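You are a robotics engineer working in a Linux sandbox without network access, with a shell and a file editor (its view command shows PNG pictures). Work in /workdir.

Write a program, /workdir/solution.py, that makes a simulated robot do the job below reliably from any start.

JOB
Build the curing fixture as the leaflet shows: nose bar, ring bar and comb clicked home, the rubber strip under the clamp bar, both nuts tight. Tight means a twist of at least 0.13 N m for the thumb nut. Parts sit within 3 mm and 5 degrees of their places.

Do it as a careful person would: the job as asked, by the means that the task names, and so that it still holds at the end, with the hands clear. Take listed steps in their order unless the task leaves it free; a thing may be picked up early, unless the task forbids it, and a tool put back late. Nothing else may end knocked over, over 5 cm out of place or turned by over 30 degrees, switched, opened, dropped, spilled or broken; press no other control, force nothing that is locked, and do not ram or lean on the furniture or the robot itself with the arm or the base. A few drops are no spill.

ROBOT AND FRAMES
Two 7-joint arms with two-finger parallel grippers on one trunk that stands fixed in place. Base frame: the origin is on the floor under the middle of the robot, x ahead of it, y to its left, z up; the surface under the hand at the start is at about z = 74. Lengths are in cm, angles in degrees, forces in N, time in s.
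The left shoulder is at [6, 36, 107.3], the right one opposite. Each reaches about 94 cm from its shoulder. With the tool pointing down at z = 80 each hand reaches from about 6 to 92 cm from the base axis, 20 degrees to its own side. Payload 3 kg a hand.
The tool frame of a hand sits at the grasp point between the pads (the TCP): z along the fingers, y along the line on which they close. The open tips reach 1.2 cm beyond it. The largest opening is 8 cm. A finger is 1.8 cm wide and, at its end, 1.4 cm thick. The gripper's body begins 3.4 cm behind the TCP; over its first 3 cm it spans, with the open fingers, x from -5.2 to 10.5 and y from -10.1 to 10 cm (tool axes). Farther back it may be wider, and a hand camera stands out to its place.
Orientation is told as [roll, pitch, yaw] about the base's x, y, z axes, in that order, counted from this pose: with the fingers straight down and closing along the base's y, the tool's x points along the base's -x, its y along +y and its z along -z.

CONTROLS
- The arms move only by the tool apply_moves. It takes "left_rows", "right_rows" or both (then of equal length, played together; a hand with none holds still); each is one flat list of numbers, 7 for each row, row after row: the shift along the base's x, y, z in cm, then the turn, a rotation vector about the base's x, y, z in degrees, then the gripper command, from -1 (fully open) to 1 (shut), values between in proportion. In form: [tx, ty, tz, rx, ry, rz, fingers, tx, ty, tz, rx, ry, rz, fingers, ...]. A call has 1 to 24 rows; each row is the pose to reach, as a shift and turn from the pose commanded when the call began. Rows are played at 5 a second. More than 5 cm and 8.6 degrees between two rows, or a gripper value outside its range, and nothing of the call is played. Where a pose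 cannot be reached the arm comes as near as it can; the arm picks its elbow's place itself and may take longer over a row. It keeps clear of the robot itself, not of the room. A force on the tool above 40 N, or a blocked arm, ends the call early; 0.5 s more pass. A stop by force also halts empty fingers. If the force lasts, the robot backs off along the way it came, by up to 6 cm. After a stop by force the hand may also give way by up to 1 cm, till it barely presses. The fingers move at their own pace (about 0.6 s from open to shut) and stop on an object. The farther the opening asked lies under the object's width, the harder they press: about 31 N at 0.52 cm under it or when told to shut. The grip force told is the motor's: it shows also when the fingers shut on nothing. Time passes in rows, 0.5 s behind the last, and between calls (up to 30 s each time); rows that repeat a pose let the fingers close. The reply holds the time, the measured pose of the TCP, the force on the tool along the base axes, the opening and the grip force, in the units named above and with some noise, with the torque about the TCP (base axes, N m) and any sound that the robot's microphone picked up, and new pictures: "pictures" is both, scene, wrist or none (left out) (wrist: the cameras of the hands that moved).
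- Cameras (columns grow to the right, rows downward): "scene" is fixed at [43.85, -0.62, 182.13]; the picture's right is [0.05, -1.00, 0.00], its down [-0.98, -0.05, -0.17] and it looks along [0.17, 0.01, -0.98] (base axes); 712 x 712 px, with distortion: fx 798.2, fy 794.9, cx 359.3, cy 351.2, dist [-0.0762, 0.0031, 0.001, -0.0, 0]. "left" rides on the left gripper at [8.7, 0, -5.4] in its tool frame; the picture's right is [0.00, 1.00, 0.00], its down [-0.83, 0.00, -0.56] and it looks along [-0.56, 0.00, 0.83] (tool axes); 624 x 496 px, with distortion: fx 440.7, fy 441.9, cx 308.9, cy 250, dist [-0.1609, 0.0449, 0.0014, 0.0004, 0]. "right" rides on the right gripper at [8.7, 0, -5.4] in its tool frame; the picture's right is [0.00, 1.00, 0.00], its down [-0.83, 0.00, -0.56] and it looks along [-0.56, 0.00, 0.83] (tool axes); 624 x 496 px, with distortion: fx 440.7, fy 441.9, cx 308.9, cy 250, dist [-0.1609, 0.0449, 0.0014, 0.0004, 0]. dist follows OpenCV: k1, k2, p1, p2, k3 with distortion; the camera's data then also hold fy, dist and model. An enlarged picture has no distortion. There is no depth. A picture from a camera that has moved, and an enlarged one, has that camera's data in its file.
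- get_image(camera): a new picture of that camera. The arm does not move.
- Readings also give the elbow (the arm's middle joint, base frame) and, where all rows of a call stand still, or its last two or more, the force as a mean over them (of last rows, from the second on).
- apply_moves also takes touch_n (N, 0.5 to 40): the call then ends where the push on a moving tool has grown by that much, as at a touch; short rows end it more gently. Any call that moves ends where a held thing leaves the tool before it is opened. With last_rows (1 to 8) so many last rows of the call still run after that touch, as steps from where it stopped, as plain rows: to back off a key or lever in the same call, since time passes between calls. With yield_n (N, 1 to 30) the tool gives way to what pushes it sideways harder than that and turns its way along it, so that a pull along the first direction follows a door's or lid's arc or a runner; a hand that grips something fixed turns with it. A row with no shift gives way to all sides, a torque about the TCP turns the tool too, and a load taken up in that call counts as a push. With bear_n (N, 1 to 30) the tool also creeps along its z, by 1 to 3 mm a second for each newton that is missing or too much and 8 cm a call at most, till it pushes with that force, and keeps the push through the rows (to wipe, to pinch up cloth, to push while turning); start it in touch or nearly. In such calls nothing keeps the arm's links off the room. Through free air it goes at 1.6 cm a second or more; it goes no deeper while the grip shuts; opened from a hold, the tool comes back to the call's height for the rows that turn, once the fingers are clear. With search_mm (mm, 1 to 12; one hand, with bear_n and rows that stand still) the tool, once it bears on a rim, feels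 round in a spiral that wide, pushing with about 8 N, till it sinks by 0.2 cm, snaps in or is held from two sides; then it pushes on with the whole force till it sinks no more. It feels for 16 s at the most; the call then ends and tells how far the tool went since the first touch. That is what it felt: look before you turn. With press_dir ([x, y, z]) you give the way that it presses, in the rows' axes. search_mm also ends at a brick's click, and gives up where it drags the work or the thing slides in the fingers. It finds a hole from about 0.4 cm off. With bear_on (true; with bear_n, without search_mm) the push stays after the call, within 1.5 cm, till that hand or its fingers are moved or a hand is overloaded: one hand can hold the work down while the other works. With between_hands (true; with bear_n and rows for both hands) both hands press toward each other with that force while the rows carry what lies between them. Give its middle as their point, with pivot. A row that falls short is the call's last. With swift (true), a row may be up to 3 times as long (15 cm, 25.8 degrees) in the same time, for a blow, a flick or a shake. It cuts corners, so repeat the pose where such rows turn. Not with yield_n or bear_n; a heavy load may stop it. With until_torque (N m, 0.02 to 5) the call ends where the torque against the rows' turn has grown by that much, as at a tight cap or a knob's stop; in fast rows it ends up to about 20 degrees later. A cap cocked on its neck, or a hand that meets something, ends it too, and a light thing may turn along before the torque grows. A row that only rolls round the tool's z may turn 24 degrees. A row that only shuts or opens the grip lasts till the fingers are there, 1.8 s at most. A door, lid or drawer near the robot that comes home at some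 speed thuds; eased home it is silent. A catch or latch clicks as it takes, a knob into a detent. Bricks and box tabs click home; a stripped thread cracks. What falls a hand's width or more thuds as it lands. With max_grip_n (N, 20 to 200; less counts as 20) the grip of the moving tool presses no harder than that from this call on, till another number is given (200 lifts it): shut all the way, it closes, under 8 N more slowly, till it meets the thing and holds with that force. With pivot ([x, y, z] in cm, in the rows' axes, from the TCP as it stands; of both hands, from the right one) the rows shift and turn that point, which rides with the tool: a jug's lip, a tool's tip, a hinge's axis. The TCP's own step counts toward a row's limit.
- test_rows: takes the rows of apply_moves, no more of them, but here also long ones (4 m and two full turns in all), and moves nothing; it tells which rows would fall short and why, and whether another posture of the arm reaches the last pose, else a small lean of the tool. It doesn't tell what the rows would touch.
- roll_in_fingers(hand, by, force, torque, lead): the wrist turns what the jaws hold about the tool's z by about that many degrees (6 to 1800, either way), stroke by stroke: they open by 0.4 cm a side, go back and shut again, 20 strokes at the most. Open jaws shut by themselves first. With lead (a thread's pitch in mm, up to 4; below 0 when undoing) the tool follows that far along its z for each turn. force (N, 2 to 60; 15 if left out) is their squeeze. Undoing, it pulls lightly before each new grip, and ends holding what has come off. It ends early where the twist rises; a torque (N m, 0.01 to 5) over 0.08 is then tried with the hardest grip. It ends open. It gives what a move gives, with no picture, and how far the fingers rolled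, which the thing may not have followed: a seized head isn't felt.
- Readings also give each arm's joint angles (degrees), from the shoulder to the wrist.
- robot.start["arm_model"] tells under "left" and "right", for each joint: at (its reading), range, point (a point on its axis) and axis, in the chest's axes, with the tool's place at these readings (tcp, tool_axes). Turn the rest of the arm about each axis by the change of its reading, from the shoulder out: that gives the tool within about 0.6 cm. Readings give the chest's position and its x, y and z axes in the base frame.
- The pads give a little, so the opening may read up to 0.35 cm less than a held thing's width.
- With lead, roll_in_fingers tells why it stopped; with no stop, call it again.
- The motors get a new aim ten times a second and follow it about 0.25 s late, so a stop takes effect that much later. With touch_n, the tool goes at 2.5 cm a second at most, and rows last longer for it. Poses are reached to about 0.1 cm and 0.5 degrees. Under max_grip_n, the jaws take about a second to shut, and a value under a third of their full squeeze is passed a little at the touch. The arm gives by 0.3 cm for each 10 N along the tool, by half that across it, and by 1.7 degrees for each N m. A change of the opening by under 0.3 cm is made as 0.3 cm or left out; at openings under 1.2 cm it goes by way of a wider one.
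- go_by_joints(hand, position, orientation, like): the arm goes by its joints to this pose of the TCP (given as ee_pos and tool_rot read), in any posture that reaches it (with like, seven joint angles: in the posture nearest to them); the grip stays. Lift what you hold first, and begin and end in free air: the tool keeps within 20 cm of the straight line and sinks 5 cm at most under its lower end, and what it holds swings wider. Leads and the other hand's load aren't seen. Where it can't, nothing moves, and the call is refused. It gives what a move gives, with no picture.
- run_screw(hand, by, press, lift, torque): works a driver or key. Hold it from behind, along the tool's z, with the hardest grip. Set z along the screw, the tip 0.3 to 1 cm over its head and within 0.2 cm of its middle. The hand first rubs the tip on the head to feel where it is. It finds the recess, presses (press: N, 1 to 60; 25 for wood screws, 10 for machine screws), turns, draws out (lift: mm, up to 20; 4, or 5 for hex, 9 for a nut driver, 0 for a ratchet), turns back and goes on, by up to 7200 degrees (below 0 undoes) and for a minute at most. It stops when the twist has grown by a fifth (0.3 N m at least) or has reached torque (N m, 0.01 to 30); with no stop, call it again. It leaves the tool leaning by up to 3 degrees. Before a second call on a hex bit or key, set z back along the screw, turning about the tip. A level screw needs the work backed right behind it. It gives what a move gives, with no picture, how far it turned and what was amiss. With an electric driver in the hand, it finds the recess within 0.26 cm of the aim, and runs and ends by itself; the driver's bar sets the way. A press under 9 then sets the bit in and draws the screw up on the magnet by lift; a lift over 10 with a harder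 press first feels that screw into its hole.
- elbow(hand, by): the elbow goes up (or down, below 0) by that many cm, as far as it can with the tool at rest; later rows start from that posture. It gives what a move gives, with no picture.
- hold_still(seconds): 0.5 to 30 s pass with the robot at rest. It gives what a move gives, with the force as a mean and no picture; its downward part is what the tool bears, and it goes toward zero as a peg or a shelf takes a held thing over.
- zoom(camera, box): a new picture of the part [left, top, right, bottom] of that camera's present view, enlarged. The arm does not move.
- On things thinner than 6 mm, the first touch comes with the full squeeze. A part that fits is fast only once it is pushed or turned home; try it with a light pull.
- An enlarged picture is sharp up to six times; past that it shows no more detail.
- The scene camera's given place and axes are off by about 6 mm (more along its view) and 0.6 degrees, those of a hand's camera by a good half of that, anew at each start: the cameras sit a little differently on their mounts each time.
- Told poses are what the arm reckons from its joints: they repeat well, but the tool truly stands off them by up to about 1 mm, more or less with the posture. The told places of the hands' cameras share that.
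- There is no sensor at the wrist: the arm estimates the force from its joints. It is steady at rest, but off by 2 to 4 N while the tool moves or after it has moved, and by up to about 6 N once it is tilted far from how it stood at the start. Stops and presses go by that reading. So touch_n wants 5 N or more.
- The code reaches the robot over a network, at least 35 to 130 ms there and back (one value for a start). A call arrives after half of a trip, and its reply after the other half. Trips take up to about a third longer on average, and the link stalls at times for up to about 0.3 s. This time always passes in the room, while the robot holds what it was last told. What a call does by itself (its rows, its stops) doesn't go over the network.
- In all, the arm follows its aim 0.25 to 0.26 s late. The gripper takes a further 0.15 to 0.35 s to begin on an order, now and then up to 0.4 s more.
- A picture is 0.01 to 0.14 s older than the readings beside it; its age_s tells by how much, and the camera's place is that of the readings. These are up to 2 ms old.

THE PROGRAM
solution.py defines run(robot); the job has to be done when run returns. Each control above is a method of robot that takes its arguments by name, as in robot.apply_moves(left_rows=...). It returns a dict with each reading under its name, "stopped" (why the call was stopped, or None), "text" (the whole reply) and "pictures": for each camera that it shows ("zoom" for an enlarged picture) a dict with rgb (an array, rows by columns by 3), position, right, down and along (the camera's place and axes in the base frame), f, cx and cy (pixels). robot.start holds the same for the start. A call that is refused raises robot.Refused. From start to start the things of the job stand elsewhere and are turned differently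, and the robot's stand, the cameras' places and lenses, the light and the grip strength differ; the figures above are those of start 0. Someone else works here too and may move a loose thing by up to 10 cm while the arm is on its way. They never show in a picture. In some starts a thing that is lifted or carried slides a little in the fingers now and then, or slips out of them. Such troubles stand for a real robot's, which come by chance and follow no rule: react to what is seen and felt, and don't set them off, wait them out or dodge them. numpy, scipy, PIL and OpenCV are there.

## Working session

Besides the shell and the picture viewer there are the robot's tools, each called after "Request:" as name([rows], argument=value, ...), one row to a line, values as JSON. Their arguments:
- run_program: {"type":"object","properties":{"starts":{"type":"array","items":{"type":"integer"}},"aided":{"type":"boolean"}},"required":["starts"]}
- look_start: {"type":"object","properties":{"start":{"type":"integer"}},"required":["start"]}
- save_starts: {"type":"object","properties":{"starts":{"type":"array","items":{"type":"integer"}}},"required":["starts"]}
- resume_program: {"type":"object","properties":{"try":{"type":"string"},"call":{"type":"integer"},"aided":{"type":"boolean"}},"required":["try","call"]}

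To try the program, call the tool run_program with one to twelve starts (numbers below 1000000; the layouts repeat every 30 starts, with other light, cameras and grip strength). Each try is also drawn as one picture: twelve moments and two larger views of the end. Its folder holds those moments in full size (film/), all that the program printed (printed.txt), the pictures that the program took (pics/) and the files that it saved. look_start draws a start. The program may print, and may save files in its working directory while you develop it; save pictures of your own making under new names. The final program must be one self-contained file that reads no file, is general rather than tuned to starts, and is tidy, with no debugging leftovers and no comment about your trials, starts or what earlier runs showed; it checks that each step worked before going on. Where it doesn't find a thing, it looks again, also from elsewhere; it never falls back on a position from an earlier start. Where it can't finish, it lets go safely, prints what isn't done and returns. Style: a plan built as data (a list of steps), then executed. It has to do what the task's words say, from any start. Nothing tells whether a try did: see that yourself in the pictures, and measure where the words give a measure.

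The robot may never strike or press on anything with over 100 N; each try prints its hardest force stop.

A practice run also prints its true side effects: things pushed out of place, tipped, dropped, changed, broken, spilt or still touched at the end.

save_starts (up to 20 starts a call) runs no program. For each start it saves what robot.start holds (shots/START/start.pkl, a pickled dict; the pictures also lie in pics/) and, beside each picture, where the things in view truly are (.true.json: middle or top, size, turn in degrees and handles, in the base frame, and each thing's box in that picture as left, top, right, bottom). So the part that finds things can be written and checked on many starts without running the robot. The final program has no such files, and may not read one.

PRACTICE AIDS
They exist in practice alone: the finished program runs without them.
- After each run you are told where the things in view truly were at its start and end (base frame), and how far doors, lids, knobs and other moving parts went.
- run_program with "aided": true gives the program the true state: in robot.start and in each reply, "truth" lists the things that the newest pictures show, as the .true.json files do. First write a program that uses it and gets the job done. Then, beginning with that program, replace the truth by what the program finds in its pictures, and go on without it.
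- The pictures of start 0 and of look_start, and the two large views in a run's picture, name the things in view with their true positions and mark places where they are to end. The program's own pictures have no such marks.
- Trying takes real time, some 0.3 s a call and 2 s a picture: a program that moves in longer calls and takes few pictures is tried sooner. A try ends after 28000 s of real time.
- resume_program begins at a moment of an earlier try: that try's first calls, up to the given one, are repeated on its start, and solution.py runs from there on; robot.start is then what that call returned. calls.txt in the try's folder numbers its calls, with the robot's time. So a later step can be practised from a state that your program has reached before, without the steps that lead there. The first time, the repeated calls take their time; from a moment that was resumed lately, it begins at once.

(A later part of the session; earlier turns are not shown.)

```bash
cd /workdir; cat src/d_bench.py
```

```text
# ---------------------------------------------------------------- the bench, as a map

CELL = 0.2
MAP_CORNER = np.array([22.0, -66.0])
MAP_SIZE = (420, 660)
GROUND = np.dstack([MAP_CORNER + CELL * np.moveaxis(np.indices(MAP_SIZE), 0, -1), np.full(MAP_SIZE, BENCH + 0.4)])
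LEAFLET_SLOPE, LEAFLET_HEIGHT = 2.75, 28.0  # it is a tent that leans away from the robot
CLUTTER_HEIGHT = 6.5                        # taken for all other things that are no part of the job
HANDICAPS = {(COMB, 180): 0.15, (NUT, 180): 0.05,           # their few edges fit much else
             (NUT, 0): 0.15, (NUT, TIPPED): 0.15, (NUT, 90): 0.15}


def cells(points):
    """Row and column of the map under each point."""
    index = np.rint((np.asarray(points)[..., :2] - MAP_CORNER) / CELL).astype(int)
    return tuple(np.moveaxis(np.clip(index, 0, np.subtract(MAP_SIZE, 1)), -1, 0))


def distance_to(mask):
    return CELL * cv2.distanceTransform((~mask).astype(np.uint8), cv2.DIST_L2, cv2.DIST_MASK_PRECISE)


def grown(mask, radius):
    return distance_to(mask) <= radius + CELL / 4


def thicker_than(mask, width):
    return grown(~grown(~mask, width / 2), width / 2)


def widened(heights, margin):
    size = 2 * round(margin / CELL) + 1
    return cv2.dilate(heights.astype(np.float32), cv2.getStructuringElement(cv2.MORPH_ELLIPSE, (size, size)))


def footprint(pose, half):
    mask = np.zeros(MAP_SIZE, np.uint8)
    outline = cv2.convexHull(np.int32(np.c_[cells(corners(pose, half))[::-1]]))
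    return cv2.fillConvexPoly(mask, outline, 1).astype(bool)


def solids_of(things):
    return [(pose, half) for thing in things for _, pose, half in thing.pieces()]


def stacked(heights, things, margin=0.45):
    """The heights with these things on them, each with a margin round it."""
    heights = heights.copy()
    for pose, half in solids_of(things):
        mask = footprint(pose, half + [margin, margin, 0])
        heights[mask] = np.maximum(heights[mask], corners(pose, half)[:, 2].max())
    return heights


def patches(mask):
    labels, count = ndimage.label(mask)
    return (labels == k for k in range(1, count + 1))


def shows_stripes(view, size, pose):
    """Whether the brightness ripples along the middle of a bar's upper face."""
    along = np.arange(-2.0, 2.0, 0.02)
    points = carry(pose, np.c_[along, 0 * along, 0 * along + size[2] / 2])
    brightness = sample(view.smooth(1), view.project(points))[:, 0]
    return np.median(np.abs(brightness - ndimage.uniform_filter1d(brightness, 25))) > 0.02


def fit_plate(view, plate, span):
    """The plate's pose in a view whose camera may be a centimetre off its told place."""
    shape, pose = plate.shape, plate.pose
    pose = search_pose([view], shape, pose, grid(x=(span, 0.3), y=(span, 0.3), z=(1.2, 0.6), yaw=(6, 3)), 0.3)
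    pose = search_pose([view], shape, pose, grid(x=(0.6, 0.12), y=(0.6, 0.12), z=(0.75, 0.25), yaw=(2, 1)), 0.12)
    return fit_pose([view], shape, pose, [1, 1, 1, 0.5, 0.5, 3])


def fit_resting(view, thing, span, blockers=()):
    """Where a thing that rests on the bench lies, within `span` of its pose, and how well the view bears that out."""
    shape, swing = thing.shape, 0 if thing.round else 8 if thing.on_edge else 2
    rocking = 3 if thing.roll == TIPPED else 0.2

    def starts():
        nudges = grid(x=(span, 0.15), y=(span, 0.15), yaw=(3 * swing, swing or 1))
        rough = search_pose([view], shape, thing.pose, nudges, 0.12, blockers)
        yield rough
        if thing.kind is PLATE:
            yield fit_plate(view, thing, span)
        elif thing.kind is not NUT:     # teeth and stripes let a fit catch beside the true place
            yield from (rough @ shift(along) for along in (0.25, -0.25, 0.5, -0.5))

    score, pose = -1.0, None
    for start in starts():
        fit = fit_pose([view], shape, start, [1, 1, 0.3, rocking, 0.2, 1.5 * swing], blockers)
        score, pose = max((score, pose), (support([view], shape, fit, blockers), fit), key=lambda pair: pair[0])
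        if score > (0.75 if thing.kind is PLATE else 0.92):
            break
    score -= HANDICAPS.get((thing.kind, thing.roll), 0)
    if thing.kind is COMB and shows_stripes(view, thing.size, pose) != (thing.roll == 0):
        score -= 0.3
    sight = (pose - view.pose)[:3, 3]
    rested = shift(*sight * (thing.resting_height - pose[2, 3]) / sight[2]) @ pose
    return level(rested, thing.resting_height), score


def refit(views, thing):
    """Corrects the pose of a thing on the bench from those of the views that show it."""
    if thing.kind is PLATE:
        thing.pose = fit_pose(views, thing.shape, thing.pose, [0.2, 0.2, 0, 0, 0, 1], reaches=(0.25, 0.15, 0.08))
    elif not thing.fallen:
        pose, score = max((fit_resting(view, thing, 0.9) for view in views), key=lambda fit: fit[1])
        if score > 0.7:
            thing.pose = pose


def fit_mount(views, seen, plate):
    """The plate's pose and the camera's correction that make all views agree; `seen` is the plate in each."""
    shape = plate.shape

    def placed(x):
        return plate.pose @ shift(x[0], x[1]) @ turn(z=x[2])

    def disagreement(x):
        return np.concatenate([offset(placed(x), view.told @ nudge(x[3:]) @ pose) * [1, 1, 0.5, 0.1, 0.1, 0.3]
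                               for view, pose in zip(views, seen)] + [0.03 * x[3:]])

    def match(x, reach):
        for view in views:
            view.pose = view.told @ nudge(x[3:])
        return [m for view in views if (m := match_edges(view, shape, placed(x), reach))]

    def misses(x, matches):
        return np.concatenate([m.misses(placed(x), m.view.told @ nudge(x[3:])) for m in matches])

    rough = least_squares(disagreement, np.zeros(9))
    if np.abs(rough.fun).max() > 0.4:
        raise Trouble("the views of the plate do not agree")
    x = adjust(match, misses, [5, 5, 5, 0.6, 0.6, 0.6, 0.4, 0.4, 0.4], rough.x, (0.15, 0.08, 0.05))
    return placed(x), nudge(x[3:])


def guesses(view, points, tint, kinds, mounted):
    """The things whose size and tint, counted from grey, would make this patch of the map."""
    middle, sides, angle = cv2.minAreaRect(points.astype(np.float32))
    angle += 90 * (sides[1] > sides[0])
    eye = view.pose[:3, 3]
    for thing in (thing for kind in kinds for thing in postures(kind, turn(z=angle))):
        scale = (eye[2] - thing.resting_height) / (eye[2] - GROUND[0, 0, 2])
        excess = np.sort(sides) * scale - np.sort(thing.size[:2])
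        own = np.subtract(thing.kind.colour, GREY)[:2]
        strength = np.clip(tint @ own / max(own @ own, 1e-6), 0.1, 1.6)
        off_colour = 0 if thing.kind is PLATE else np.linalg.norm(tint - strength * own)
        if excess.min() > -0.8 and excess.max() < 1.0 + 0.6 * thing.size[2] and off_colour < 0.22:
            pose = shift(*eye[:2] + (middle - eye[:2]) * scale) @ thing.pose
            yield replace(thing, pose=pose, score=-off_colour / 2, mounted=mounted if thing.kind is PLATE else [])


def identify(view, candidates):
    """The candidate that an enlarged view bears out best, if any is."""
    for thing in candidates:
        thing.pose, score = fit_resting(view, thing, 1.2 if thing.kind is PLATE else 0.75)
        thing.score += score
    return max((thing for thing in candidates if thing.score > 0.5), key=lambda thing: thing.score, default=None)


def colour_votes(view, kind, known, points, ground):
    """For each point, from -1 to 1: whether the view shows the kind's colour there; 0 behind known things.

    `ground` is points of the bare bench, whose colour the others are counted from.
    """
    colours, pixels = view.colours(), view.project(ground)
    colours -= np.median(sample(colours, pixels[view.inside(pixels)]), 0)
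    distances = {colour: np.linalg.norm((colours - colour) * (1, 1, 0.2), axis=2)
                 for colour in {(0, 0, 0), *(each.colour for each in KINDS)}}
    own = distances.pop(kind.colour)
    votes = np.clip((np.min(list(distances.values()), 0) - own) / 0.06, -1, 1).astype(np.float32)
    depths = view.depths(solids_of(known) + [(pose, half + 0.4) for pose, half in view.fingers])
    alike = view.depths([(pose, half + 0.1) for thing in known
                         for colour, pose, half in thing.pieces() if colour == kind.colour])
    votes[(votes > 0) & (alike < depths)] = 0
    local = carry(inverse(view.pose), points)
    pixels = view.pixels(local)
    return sample(votes, pixels) * (view.inside(pixels) & (local[..., 2] < sample(depths, pixels) + 0.1))


def fit_votes(kind, votes, corner, heights):
    """The pose in which a part, lying on what is under it, best fills the cubes that were voted for, and how well."""
    half = np.divide(kind.size, 2) - 0.05
    points = box_points(-half, half, 0.4 if kind is NUT else 0.6)
    if kind is NUT:
        points[:, :2] *= half[0] / np.maximum(np.linalg.norm(points[:, :2], axis=1, keepdims=True), half[0])

    def scores(poses):
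        axes = Rotation.from_euler("xyz", poses[:, 3:], degrees=True).as_matrix()
        placed = points @ axes.transpose(0, 2, 1) + poses[:, None, :3]
        index = np.clip(np.rint((placed - corner) / CELL).astype(int), 0, np.subtract(votes.shape, 1))
        hover = np.min(placed[..., 2] - heights[cells(placed)], 1)
        return votes[tuple(np.moveaxis(index, -1, 0))].mean(1) - 0.25 * np.maximum(0, hover - 0.1)

    random, count = np.random.default_rng(0), 15000
    seeds = np.argsort(ndimage.uniform_filter(votes, 4), axis=None)[-3000:]
    middles = corner + CELL * np.c_[np.unravel_index(random.choice(seeds, count), votes.shape)]
    tilt = 0 if kind is NUT else 1
    angles = random.uniform(-90, 90, count), random.normal(0, 15 * tilt, count), random.uniform(0, 180, count)
    poses = np.column_stack([middles, *angles])
    for spread in np.geomspace(1, 0.08, 14):
        best = poses[np.argsort(scores(poses))[-60:]]
        steps = random.normal(0, spread * np.array([0.5, 0.5, 0.3, 25, 5 * tilt, 6 if tilt else 25]), (3000, 6))
        poses = np.vstack([best, np.repeat(best, 50, 0) + steps])
    x, y, z, roll, pitch, yaw = best[-1]
    return shift(x, y, z) @ turn(z=yaw) @ turn(y=pitch) @ turn(x=roll), scores(best[-1:])[0]


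def fit_fallen(views, kind, rough, blockers):
    """The pose near a rough one, rolled any way, whose edges the views bear out best, and how well they do."""
    if kind is NUT:
        turns = [turn(z=yaw) @ turn(x=tilt)
                 for tilt in range(0, 181, 30) for yaw in range(0, 360, 30 if tilt % 180 else 360)]
        nudges, spread = grid(x=(0.9, 0.3), y=(0.9, 0.3), z=(0.9, 0.3)), [0.3, 0.3, 0.3, 12, 12, 12]
    else:
        turns = [turn(x=roll) for roll in np.arange(0, 360 if kind is COMB else 180, 22.5)]
        nudges, spread = grid(x=(0.4, 0.2), y=(0.6, 0.15), z=(0.6, 0.15)), [0.3, 0.3, 0.3, 12, 3, 3]
    starts = [search_pose(views, kind.shape, rough @ each, nudges, 0.15, blockers) for each in turns]
    fits = [fit_pose(views, kind.shape, start, spread, blockers) for start in starts]
    return max(((fit, support(views, kind.shape, fit, blockers)) for fit in fits), key=lambda pair: pair[1])


class Bench:
    """Where the top was seen bare, and which things of the job lie on it."""

    def __init__(self):
        self.seen = np.zeros(MAP_SIZE, bool)
        self.bare = np.zeros(MAP_SIZE, bool)
        self.own_tint = {}      # of the top, by camera
        self.plate = None
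        self.mounted = []       # the seats that have their parts
        self.parts = []         # the loose ones

    def study(self, view, camera, enlarge):
        """Takes in a wide view; enlarge(points) gives a closer picture of what is not known yet."""
        pixels = view.project(GROUND)
        seen = view.inside(pixels, 3)
        seen[seen] = ~hidden(view.pose[:3, 3], GROUND[seen], [(pose, half + 0.8) for pose, half in view.fingers])
        tint = sample(view.colours(), pixels)[..., :2]
        if camera not in self.own_tint:
            self.own_tint[camera] = np.median(tint[seen & (np.abs(GROUND[..., 0] - 54) < 18)], 0)
        tint -= self.own_tint[camera]
        covered = ndimage.binary_fill_holes(seen & (np.linalg.norm(tint, axis=2) > 0.09))
        self.seen |= seen
        self.bare |= seen & ~covered
        gone = seen & ~grown(covered, 0.8)
        self.parts = [part for part in self.parts if not gone[cells(part.pose[:3, 3])]]

        large = thicker_than(covered, 4.4)
        small = thicker_than(covered & ~grown(large, 0.2), 0.6)
        rim = grown(~seen, 0.4)
        for mask, kinds in ((large, KINDS[:1]), (small, KINDS[1:])):
            for patch in patches(mask):
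                if patch.sum() < 30 or (patch & rim).any() or (mask is small and self.plate_hides(view, GROUND[patch])):
                    continue
                colour = np.median(tint[patch], 0) - GREY[:2]
                candidates = list(guesses(view, GROUND[patch][:, :2], colour, kinds, self.mounted))
                if candidates and not any(map(self.knows, candidates)):
                    thing = identify(enlarge(corners(candidates[0].pose, candidates[0].size / 2 + 2)), candidates)
                    if thing:
                        self.note(thing)

    def plate_hides(self, view, points):
        """Whether what the view shows at these points is a piece of the plate or of what is built onto it."""
        solids = solids_of(plate for plate in self.of_kind(PLATE) if plate.sure)
        return hidden(view.pose[:3, 3], points, [(pose, half + 0.3) for pose, half in solids]).mean() > 0.5

    def trace(self, views, kind, x, y):
        """Takes in enlarged views from several sides, to find a part that lies on or against other things."""
        corner = np.array([x - 13, y - 13, BENCH - 2 * CELL])
        cubes = corner + CELL * np.moveaxis(np.indices((131, 131, 45)), 0, -1)
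        known = [thing for thing in self.things() if thing.sure]
        for thing in known:
            refit(views, thing)
        ground = cubes[:, :, 2][self.bare[cells(cubes[:, :, 2])]]
        foreign = thicker_than(~self.bare, 4.0)
        votes = np.zeros(cubes.shape[:3])
        for view in views:
            eye, vote = view.pose[:3, 3], colour_votes(view, kind, known, cubes, ground)
            behind = eye + (cubes - eye) * (eye[2] - BENCH) / (eye[2] - cubes[..., 2:])
            votes += np.where(grown(foreign, 1.0)[cells(behind)], np.minimum(vote, 0), vote) / len(views)
        votes[foreign[cells(cubes[:, :, 2])]] = -1
        votes[[0, -1]] = votes[:, [0, -1]] = votes[..., [0, 1, -1]] = -1
        rough, share = fit_votes(kind, votes, corner, stacked(np.full(MAP_SIZE, BENCH), known, 0))
        exact, score = fit_fallen(views, kind, rough, solids_of(known))
        if share > 0.05 and score > 0.65:
            self.note(fallen(kind, exact, score))
        elif share > 0.2:
            self.note(fallen(kind, rough, share))

    def knows(self, thing):
        return any(known.kind is thing.kind and known.sure and apart(known.pose, thing.pose) < 1.2
                   and (thing.kind is NUT or abs(wrap(heading(known.pose) - heading(thing.pose), 180)) < 8)
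                   for known in self.things())

    def note(self, thing):
        if thing.kind is PLATE:
            self.plate = thing
        else:
            self.parts = [part for part in self.parts if apart(part.pose, thing.pose) > 1.5] + [thing]
            for surplus in sorted(self.of_kind(thing.kind), key=lambda part: part.sure)[:-thing.kind.count]:
                self.parts.remove(surplus)
        if thing.sure and not thing.fallen:
            self.bare |= footprint(thing.pose, thing.size / 2 + (2.5 if thing.kind is PLATE else 1.2))

    def remove(self, thing):
        if thing is self.plate:
            self.plate = None
        else:
            self.parts.remove(thing)

    def things(self):
        return self.parts + ([self.plate] if self.plate else [])

    def others(self, thing):
        return [each for each in self.things() if each is not thing]

    def of_kind(self, kind):
        return [thing for thing in self.things() if thing.kind is kind]

    def fallen_parts(self):
        return [part for part in self.parts if part.fallen and part.sure]

    def right_end(self):
        """The least y at which the top was seen bare; a wall may stand there."""
        return GROUND[0, self.bare.sum(0) > 60, 1].min()

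    def surroundings(self):
        """How high all that is no part of the job stands over each cell, with a margin round it."""
        past_edge = np.maximum.accumulate(self.bare, axis=0) | (GROUND[..., 0] > 48)
        other = thicker_than(self.seen & ~self.bare, 1.0) & past_edge & (GROUND[..., 0] > 40)
        large = thicker_than(other, 7.5) & (GROUND[..., 0] > 68)
        large = ndimage.binary_propagation(large, mask=other & grown(large, 6.0))
        depth = CELL * np.cumsum(np.maximum.accumulate(large, axis=0), axis=0)
        height = np.where(depth > 0, np.minimum(LEAFLET_SLOPE * depth, LEAFLET_HEIGHT), CLUTTER_HEIGHT * other)
        return BENCH + widened(height, 1.4)

    def heights(self):
        return stacked(self.surroundings(), self.things())

    def unsafe(self):
        """The cells that are not known to be bench top."""
        return thicker_than(~self.bare, 1.0)

    def room(self, things):
        """How far each cell lies from these things and all else but bare bench, and how far from what is tall."""
        heights = stacked(self.surroundings(), things)
        return distance_to(self.unsafe() | (heights > BENCH + 0.1)), distance_to(heights > BENCH + CLUTTER_HEIGHT + 0.5)
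```

```bash
cd /workdir; cat src/e_arms.py src/f_place.py
```

```text
# ---------------------------------------------------------------- the arms

HANDS = ("left", "right")
SIDE = {"left": 1, "right": -1}
TIPS = 1.2              # the finger tips reach this far beyond the TCP
HALF_FINGER = 0.9       # half a finger's width
UPPER_ARM, FOREARM = 32.7, 39.3
WRIST = (0, 0, -20.7)   # where the last joint's axis meets the wrist, in the tool's frame
CAMERA = shift(8.7, 0, -5.4) @ turn(y=-34.25) @ turn(z=90)
HAND_POINTS = np.vstack([box_points((-2.5, -10.2, -10.8), (2.5, 10.2, -3.4), 1.0),
                         box_points((-5.2, -3.0, -8.0), (-2.5, 3.0, -4.4), 1.0),
                         box_points((2.5, -2.8, -8.2), (11.0, 2.8, -4.8), 1.0),
                         box_points((-6.0, -6.0, -33.0), (6.0, 6.0, -11.0), 3.0)])


def other(hand):
    return "left" if hand == "right" else "right"


def shoulder(hand):
    return np.array([6.0, 36.0 * SIDE[hand], 107.3])


def bearing(hand, point):
    """Direction from the shoulder to the point, seen from above."""
    x, y = (np.asarray(point)[:2] - shoulder(hand)[:2])
    return np.degrees(np.arctan2(y, x))


def easy_yaw(hand, point):
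    """The tool's yaw there with the last joint in the middle of its range."""
    return bearing(hand, point) - 45 * SIDE[hand]


def swivel(hand, tool):
    """How far the last joint stands from the middle of its range."""
    _, _, z, w = Rotation.from_matrix((tool @ DOWN)[:3, :3]).as_quat()
    return wrap(np.degrees(2 * np.arctan2(z, w)) - easy_yaw(hand, tool[:3, 3]))


def wrist(hand, tool):
    """The way from the shoulder to the wrist."""
    way = carry(tool, WRIST) - shoulder(hand)
    return way - 8.8 * unit(way - (way @ tool[:3, 2]) * tool[:3, 2])


def stretch(hand, tool):
    return np.linalg.norm(wrist(hand, tool))


def wrist_bend(hand, tool):
    """By how much the tool points more steeply down than the forearm, with the elbow up."""
    way, span = wrist(hand, tool), stretch(hand, tool)
    cosine = np.clip((FOREARM ** 2 + span ** 2 - UPPER_ARM ** 2) / (2 * FOREARM * span), -1, 1)
    forearm = 78 + np.degrees(np.arcsin(way[2] / span) - np.arccos(cosine))
    return forearm - np.degrees(np.arctan2(unit(way[:2]) @ tool[:2, 2], -tool[2, 2]))


def comfortable(hand, tool):
    return stretch(hand, tool) < 70.3 and abs(swivel(hand, tool)) < 140 and wrist_bend(hand, tool) > -8


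def leaning(lean):
    """The tool leaning toward its camera's side by this angle, with the tips' lowest edge at height 0."""
    return shift(z=HALF_FINGER * abs(np.sin(np.radians(lean)))) @ turn(y=-lean) @ DOWN @ shift(z=-TIPS)


def viewpoint(point, yaw, pitch, distance):
    """The tool's pose with its camera aimed at the point."""
    camera = turn(z=yaw) @ turn(y=pitch) @ DOWN @ CAMERA
    camera[:3, 3] = np.array(point) - distance * camera[:3, 2]
    return camera @ inverse(CAMERA)


def between(a, b, step, angle):
    """Poses from a (left out) to b, no farther apart than `step` cm and `angle` degrees."""
    distance, swing = difference(a, b)
    count = max(1, int(np.ceil(max(distance / step, swing / angle))))
    vector = rotation_vector(inverse(a) @ b)
    return [shift(*(b - a)[:3, 3] * k / count) @ a @ turn(*vector * k / count) for k in range(1, count + 1)]


def sweep(hand, a, b):
    """Poses from a to b that turn the way round that the wrist can go."""
    yaws = [easy_yaw(hand, pose[:3, 3]) + swivel(hand, pose) for pose in (a, b)]
    tilts = [turn(z=-yaw) @ shift(*-pose[:3, 3]) @ pose for yaw, pose in zip(yaws, (a, b))]
    tilt = rotation_vector(inverse(tilts[0]) @ tilts[1])
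    count = int(max(difference(a, b)[0] / 3.2, np.hypot(yaws[1] - yaws[0], np.linalg.norm(tilt)) / 6.5)) + 1
    return [shift(*(a + t * (b - a))[:3, 3]) @ turn(z=yaws[0] + t * (yaws[1] - yaws[0])) @ tilts[0] @ turn(*t * tilt)
            for t in np.linspace(0, 1, count + 1)]


def finger_solids(tool, opening):
    solids = []
    for s in (-1, 1):
        solids.append((tool @ shift(0, s * (opening / 2 + 0.68), 0.25), np.array([0.95, 0.7, 0.95])))
        solids.append((tool @ shift(0, s * (opening / 2 + 1.4), -2.0), np.array([1.15, 1.15, 1.4])))
    return solids


def outline(opening, load=None):
    """Points all over a hand and its load, in the tool's frame."""
    solids = finger_solids(np.eye(4), opening)
    if load:
        solids.append((load.pose @ turn(x=load.roll), np.divide(load.kind.size, 2)))
    return np.vstack([HAND_POINTS] + [carry(pose, box_points(-half, half, 0.45)) for pose, half in solids])


def headroom(heights, points, tool):
    """How far the tool could sink before one of its points meets something."""
    placed = carry(tool, points)
    return np.min(placed[:, 2] - heights[cells(placed)])


class Arms:
    """The robot's controls, in terms of poses."""

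    def __init__(self, robot):
        self.robot = robot
        self.reading = robot.start
        self.aim = {hand: self.pose(hand) for hand in HANDS}
        self.asked = dict.fromkeys(HANDS, 8.0)          # opening of the fingers
        self.mount = dict.fromkeys(HANDS, np.eye(4))    # correction of the told camera place
        self.load = dict.fromkeys(HANDS)                # a Thing, with its pose in the tool's frame
        self.dropped = []                               # Things, with the poses that they were last held at
        self.latched = 0                                # clicks heard, less catches heard to let go

    def pose(self, hand):
        pose = shift(*self.reading[f"{hand}_ee_pos"])
        pose[:3, :3] = Rotation.from_euler("xyz", self.reading[f"{hand}_tool_rot"], degrees=True).as_matrix()
        return pose @ DOWN

    def opening(self, hand):
        return self.reading[f"{hand}_width"]

    def push(self, hand):
        """The upward force on the tool."""
        return self.reading[f"{hand}_force"][2]

    def torque(self, hand):
        """The torque on the tool about the vertical."""
        return self.reading[f"{hand}_wrist_torque"][2]

    def call(self, control, **arguments):
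        reply = getattr(self.robot, control)(**arguments)
        if "left_ee_pos" in reply:
            self.reading = reply
        heard = str(reply.get("heard"))
        self.latched = max(0, self.latched + heard.count("snap") - heard.count("pop"))
        return reply

    def rows(self, hand, poses):
        start = self.aim[hand]
        fingers = np.clip(1 - self.asked[hand] / 4, -1, 1)
        return {f"{hand}_rows": [float(v) for pose in poses
                                 for v in (*(pose - start)[:3, 3], *rotation_vector(pose @ inverse(start)), fingers)]}

    def reaches(self, hand, poses):
        picks = np.unique(np.linspace(0, len(poses) - 1, 24).round().astype(int))
        return "fall short" not in self.call("test_rows", **self.rows(hand, [poses[k] for k in picks]))["text"]

    def play(self, hand, poses, **options):
        """One call; afterwards the aim is where the arm was sent, or where it stopped."""
        reply = self.call("apply_moves", **self.rows(hand, poses), **options)
        distance, angle = difference(poses[-1], self.pose(hand))
        astray = reply["stopped"] or "bear_n" in options or distance > 0.25 or angle > 1.0
        self.aim[hand] = self.pose(hand) if astray else poses[-1]
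        if self.load[hand] and self.opening(hand) < 0.4:
            self.dropped.append(self.unload(hand))
            raise Trouble(f"the {self.dropped[-1].kind.name} slipped out of the {hand} hand")
        if reply["stopped"] and not options:
            raise Trouble(f"the {hand} arm was stopped: {reply['stopped']}")
        return reply

    def move(self, hand, *targets, step=3.5, **options):
        """Straight from target to target; tells whether one of the options ended it early."""
        poses = [self.aim[hand]]
        for target in targets:
            poses += between(poses[-1], target, step, 7.0)
        return any(self.play(hand, poses[k:k + 24], **options)["stopped"] for k in range(1, len(poses), 24))

    def rise(self, hand, height):
        self.move(hand, shift(z=height) @ self.aim[hand], step=2.0)

    def settle(self, hand, target):
        """Goes to the target and takes out what the arm's friction leaves over."""
        self.move(hand, target, step=1.0)
        for _ in range(2):
            distance, angle = difference(self.pose(hand), target)
            if distance < 0.05 and angle < 0.35:
                return
            self.aim[hand] = self.pose(hand)
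            self.move(hand, target)
        if difference(self.pose(hand), target)[0] > 0.3:
            raise Trouble(f"the {hand} hand does not get to its place")

    def descend(self, hand, target):
        """Goes down to a target where nothing should be in the way."""
        if self.move(hand, target, step=0.5, touch_n=9):
            raise Trouble(f"the {hand} hand met something on its way down")

    def bear_down(self, hand, top, force):
        """Presses with the tool from this pose on, harder by degrees, up to this force or till something snaps in."""
        latched = self.latched
        self.move(hand, shift(z=1.2) @ top, step=0.7)
        self.move(hand, shift(z=-0.015 * force) @ top, step=0.3)
        for _ in range(14):
            if self.latched > latched or self.push(hand) > force:
                break
            self.rise(hand, -0.12)

    def set_fingers(self, hand, opening):
        self.asked[hand] = opening
        self.play(hand, [self.aim[hand]] * 3)

    def grip(self, hand, width, under=0.4):
        self.set_fingers(hand, 0)
        if not max(0.5, width - under) < self.opening(hand) < width + under / 2:
            raise Trouble(f"the {hand} hand shut to {self.opening(hand)} cm on a part of {width:.1f} cm")

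    def unload(self, hand):
        """What was held, with its pose in the base frame."""
        thing, self.load[hand] = self.load[hand], None
        thing.pose = self.pose(hand) @ thing.pose
        return thing

    def release(self, hand, play):
        thing = self.unload(hand)
        self.set_fingers(hand, self.opening(hand) + play)
        return thing

    def spin(self, hand, **arguments):
        """Rolls what lies between the fingers, then lifts the hand and turns the wrist back the way it came."""
        before = self.reading[f"{hand}_joint angles"][6]
        reply = self.call("roll_in_fingers", hand=hand, **arguments)
        self.aim[hand], self.asked[hand] = self.pose(hand), self.opening(hand)
        self.rise(hand, 3)
        wound = SIDE[hand] * (self.reading[f"{hand}_joint angles"][6] - before)
        self.move(hand, *(self.aim[hand] @ turn(z=wound * share) for share in (0.5, 1)))
        return reply

    def lift_elbow(self, hand):
        """Brings an elbow that has drifted to the side back up over the arm."""
        for _ in range(2):
            tool = self.pose(hand)
            across = turn(z=bearing(hand, carry(tool, WRIST)))[:3, 1]
            if tool[2, 2] < -0.7 and abs(across @ (self.reading[f"{hand}_elbow"] - shoulder(hand))) > 6:
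                self.call("elbow", hand=hand, by=20)

    def unwind(self, hand):
        """Takes out the twist that the first and third joint can build up against each other."""
        if abs(self.reading[f"{hand}_joint angles"][0]) > 30:
            self.call("go_by_joints", hand=hand, position=self.reading[f"{hand}_ee_pos"],
                      orientation=self.reading[f"{hand}_tool_rot"], like=[0, 0, 0, 125, 0, 55, 0])
            self.aim[hand] = self.pose(hand)

    def free_hand(self, point):
        """The hand to look at a point with: the nearer one, unless it is full and the other will do."""
        hand = "left" if point[1] > 0 else "right"
        return other(hand) if self.load[hand] and abs(point[1]) < 16 and point[0] < 66 else hand

    def load_solids(self, hand):
        load = self.load[hand]
        return [(self.pose(hand) @ load.pose, load.size / 2 + 0.08)] if load else []

    def look(self, hand, points=None, past_load=False):
        """A picture from the hand's camera, enlarged round the points if there are any."""
        if points is None:
            picture = self.call("get_image", camera=hand)["pictures"][hand]
        else:
            whole = View(self.robot.start["pictures"][hand], self.mount[hand])
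            whole.pose = self.pose(hand) @ CAMERA @ self.mount[hand]
            pixels = np.clip(whole.project(points), 0, whole.size)
            middle = (pixels.min(0) + pixels.max(0)) / 2
            half = np.maximum(np.ptp(pixels, axis=0) / 2, 55)
            box = np.clip([middle - half, middle + half], 0, whole.size).ravel()
            picture = self.call("zoom", camera=hand, box=[int(v) for v in box])["pictures"]["zoom"]
        hiding = finger_solids(self.pose(hand), self.opening(hand)) + (self.load_solids(hand) if past_load else [])
        return View(picture, self.mount[hand], hiding)


# ---------------------------------------------------------------- getting about and looking

PARKED = {hand: shift(58, 37 * SIDE[hand], 104) @ DOWN for hand in HANDS}
WAITING = {hand: shift(50, 34 * SIDE[hand], 86) @ DOWN for hand in HANDS}   # with a load, which may slip
LOOKOUTS = ((50, 22), (78, 30), (78, 8), (50, 0), (50, -24), (78, -34), (78, -10))
MORE_LOOKOUTS = ((64, -14), (66, -36), (52, -36), (48, -12), (48, 12), (52, 38), (66, 38), (64, 14))
CLEARANCE = 1.6         # of a travelling hand over what it passes
GOOD_FIT = 0.5          # share of a shape's edges that a picture has to show


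class Workplace:
    """Moves the hands over the bench and keeps track of what lies on it."""

    def __init__(self, robot):
        self.arms = Arms(robot)
        self.bench = Bench()
        self.calibrated = set()     # hands

    def route(self, hand, goal):
        """Poses from over the hand to over the goal that clear all things; round the leaflet if need be."""
        arms = self.arms
        heights = widened(self.bench.heights(), 1.8)
        points = outline(max(arms.asked[hand], arms.opening(hand)), arms.load[hand])
        ends = [arms.aim[hand], goal]
        drawn_back = [shift(x=min(0, 54 - pose[0, 3])) @ pose for pose in ends]
        routes = []
        for detour, stops in ((0, ends), (3, [ends[0], *drawn_back, ends[1]])):
            poses = [pose for a, b in zip(stops, stops[1:]) for pose in sweep(hand, a, b)]
            floor = max(pose[2, 3] - headroom(heights, points, pose) for pose in poses) + CLEARANCE
            cost = max(floor, min(pose[2, 3] for pose in ends)) + detour
            routes.append((cost, [at_height(pose, max(pose[2, 3], floor)) for pose in poses]))
        return min(routes, key=lambda route: route[0])[1]

    def travel(self, hand, goal, alone=True):
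        arms = self.arms
        if alone:
            self.park(other(hand))
        poses = self.route(hand, goal)
        for stage in (poses[:1], poses, [goal]):
            if len(stage) > 1 or difference(arms.aim[hand], stage[0])[0] > 0.05:
                arms.move(hand, *stage)
        arms.lift_elbow(hand)
        distance, angle = difference(arms.pose(hand), goal)
        if distance > 1.0 or angle > 4:
            raise Trouble(f"the {hand} hand does not get where it was sent")

    def park(self, hand):
        load = self.arms.load[hand]
        spot = (WAITING if load else PARKED)[hand]
        if difference(self.arms.aim[hand], spot)[0] > 1.5:
            self.travel(hand, spot, alone=False)
            if not load:
                self.arms.unwind(hand)

    def look_over(self, x, y):
        """Studies the bench round this point from high up."""
        x, y = np.clip(x, 48, 80), np.clip(y, -36, 38)
        arms, hand = self.arms, self.arms.free_hand((x, y))
        if not arms.load[hand]:
            arms.asked[hand] = 8.0
        self.travel(hand, viewpoint((x, y, BENCH), 0, np.interp(x, (50, 78), (20, 5)), 44))
        self.bench.study(arms.look(hand, past_load=True), hand, lambda points: arms.look(hand, points, past_load=True))

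    def open_posts(self, hand, tools):
        """Those of the tool's poses that the hand gets to at ease and clear of all things."""
        heights, points = widened(self.bench.heights(), 1.8), outline(8.0)
        return [tool for tool in tools if comfortable(hand, tool) and headroom(heights, points, tool) > CLEARANCE]

    def trace(self, kind, x, y):
        """Looks at the things round this point from three sides, for a part that lies on or against others."""
        arms, point = self.arms, np.array([x, y, BENCH + 2])
        self.locate(PLATE)
        posts = {hand: self.open_posts(hand, [viewpoint(point, easy_yaw(hand, point) + swing, 0, 27)
                                              for swing in range(-120, 121, 20)]) for hand in HANDS}
        hand = max(HANDS, key=lambda hand: len(posts[hand]) + SIDE[hand] * y / 10)
        if len(posts[hand]) < 3:
            return
        if hand not in self.calibrated and self.posts_round_plate(hand):
            self.calibrate(hand)
        views, arms.asked[hand] = [], 8.0
        for k in (0, len(posts[hand]) // 2, -1):
            self.travel(hand, posts[hand][k])
            views.append(arms.look(hand, corners(shift(*point), np.array([11, 11, 2]))))
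        self.bench.trace(views, kind, x, y)

    def survey(self):
        for place in LOOKOUTS:
            self.look_over(*place)
        for kind in KINDS:
            self.locate(kind)

    def searches(self, kind):
        """The ways to look for a thing, each (action, arguments): first where it was last, then all over."""
        last = [thing.pose[:2, 3] for thing in self.bench.of_kind(kind) if not thing.sure]
        yield from ((self.look_over, place) for place in last)
        if last and kind is not PLATE:
            yield from ((self.trace, (kind, *place)) for place in last + [self.plate().pose[:2, 3]])
        yield from ((self.look_over, place) for place in MORE_LOOKOUTS + LOOKOUTS)
        if kind is not PLATE:
            yield from ((self.trace, (kind, *thing.pose[:2, 3])) for thing in self.bench.things()[::-1])

    def locate(self, kind):
        """All loose things of this kind."""
        bench, searches = self.bench, self.searches(kind)
        count = kind.count - sum(seat.kind is kind for seat in bench.mounted)
        while len(found := [thing for thing in bench.of_kind(kind) if thing.sure]) < count:
            action, arguments = next(searches, (None, ()))
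            if not action:
                raise Trouble(f"the {kind.name} is nowhere to be seen")
            action(*arguments)
        bench.parts = [part for part in bench.parts if part.sure or part.kind is not kind]
        return found

    def plate(self):
        return self.locate(PLATE)[0]

    def sight(self, view, thing, span, blockers=()):
        """Corrects the pose of a thing on the bench from a close view."""
        pose, thing.score = fit_resting(view, thing, span, blockers)
        thing.sure = thing.score > GOOD_FIT
        if not thing.sure:
            raise Trouble(f"the {thing.kind.name} is not where it was")
        thing.pose = pose

    def sight_plate(self, hand, view):
        """The plate's exact pose in a close view."""
        plate, blockers = self.bench.plate, self.arms.load_solids(hand)
        self.sight(view, plate, 0.75, blockers)
        for seat in plate.mounted:
            blockers += seat.kind.shape.placed_solids(plate.pose @ seat.pose(seat.foot), 0.04)
        exact = fit_pose([view], PLATE.shape, plate.pose, [1, 1, 0.05, 0.1, 0.1, 3], blockers, (0.12, 0.08, 0.05))
        plate.pose = level(exact, plate.resting_height)
        return exact

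    def posts_round_plate(self, hand):
        """Poses of the tool that see the plate from all round, or none where the hand gets to too few."""
        middle, posts = self.plate().pose[:3, 3], []
        for swing, pitch, aside in ((85, 0, 0), (0, 20, 7), (0, 20, -7), (-85, 0, 0)):
            tools = [viewpoint(middle, easy_yaw(hand, middle) + swing * share, pitch, 23) @ shift(y=aside)
                     for share in (1, 0.75, 0.5, 0.25)]
            posts += self.open_posts(hand, tools)[:1]
        return posts if len(posts) >= 3 else []

    def calibrate(self, hand):
        """Finds how the hand's camera truly sits, from views of the plate from all round."""
        arms, plate, posts = self.arms, self.plate(), self.posts_round_plate(hand)
        if not posts:
            raise Trouble(f"the {hand} hand does not get round the plate")
        views, seen = [], []
        for post in posts:
            self.travel(hand, post)
            view = arms.look(hand, corners(plate.pose, plate.size / 2 + 1.5))
            pose = fit_plate(view, plate, 2.1)
            plate.sure = support([view], plate.shape, pose) > GOOD_FIT
            if not plate.sure:
                raise Trouble("the plate is not where it was")
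            views.append(view)
            seen.append(inverse(view.pose) @ pose)
        plate.pose, arms.mount[hand] = fit_mount(views, seen, plate)
        self.calibrated.add(hand)
```

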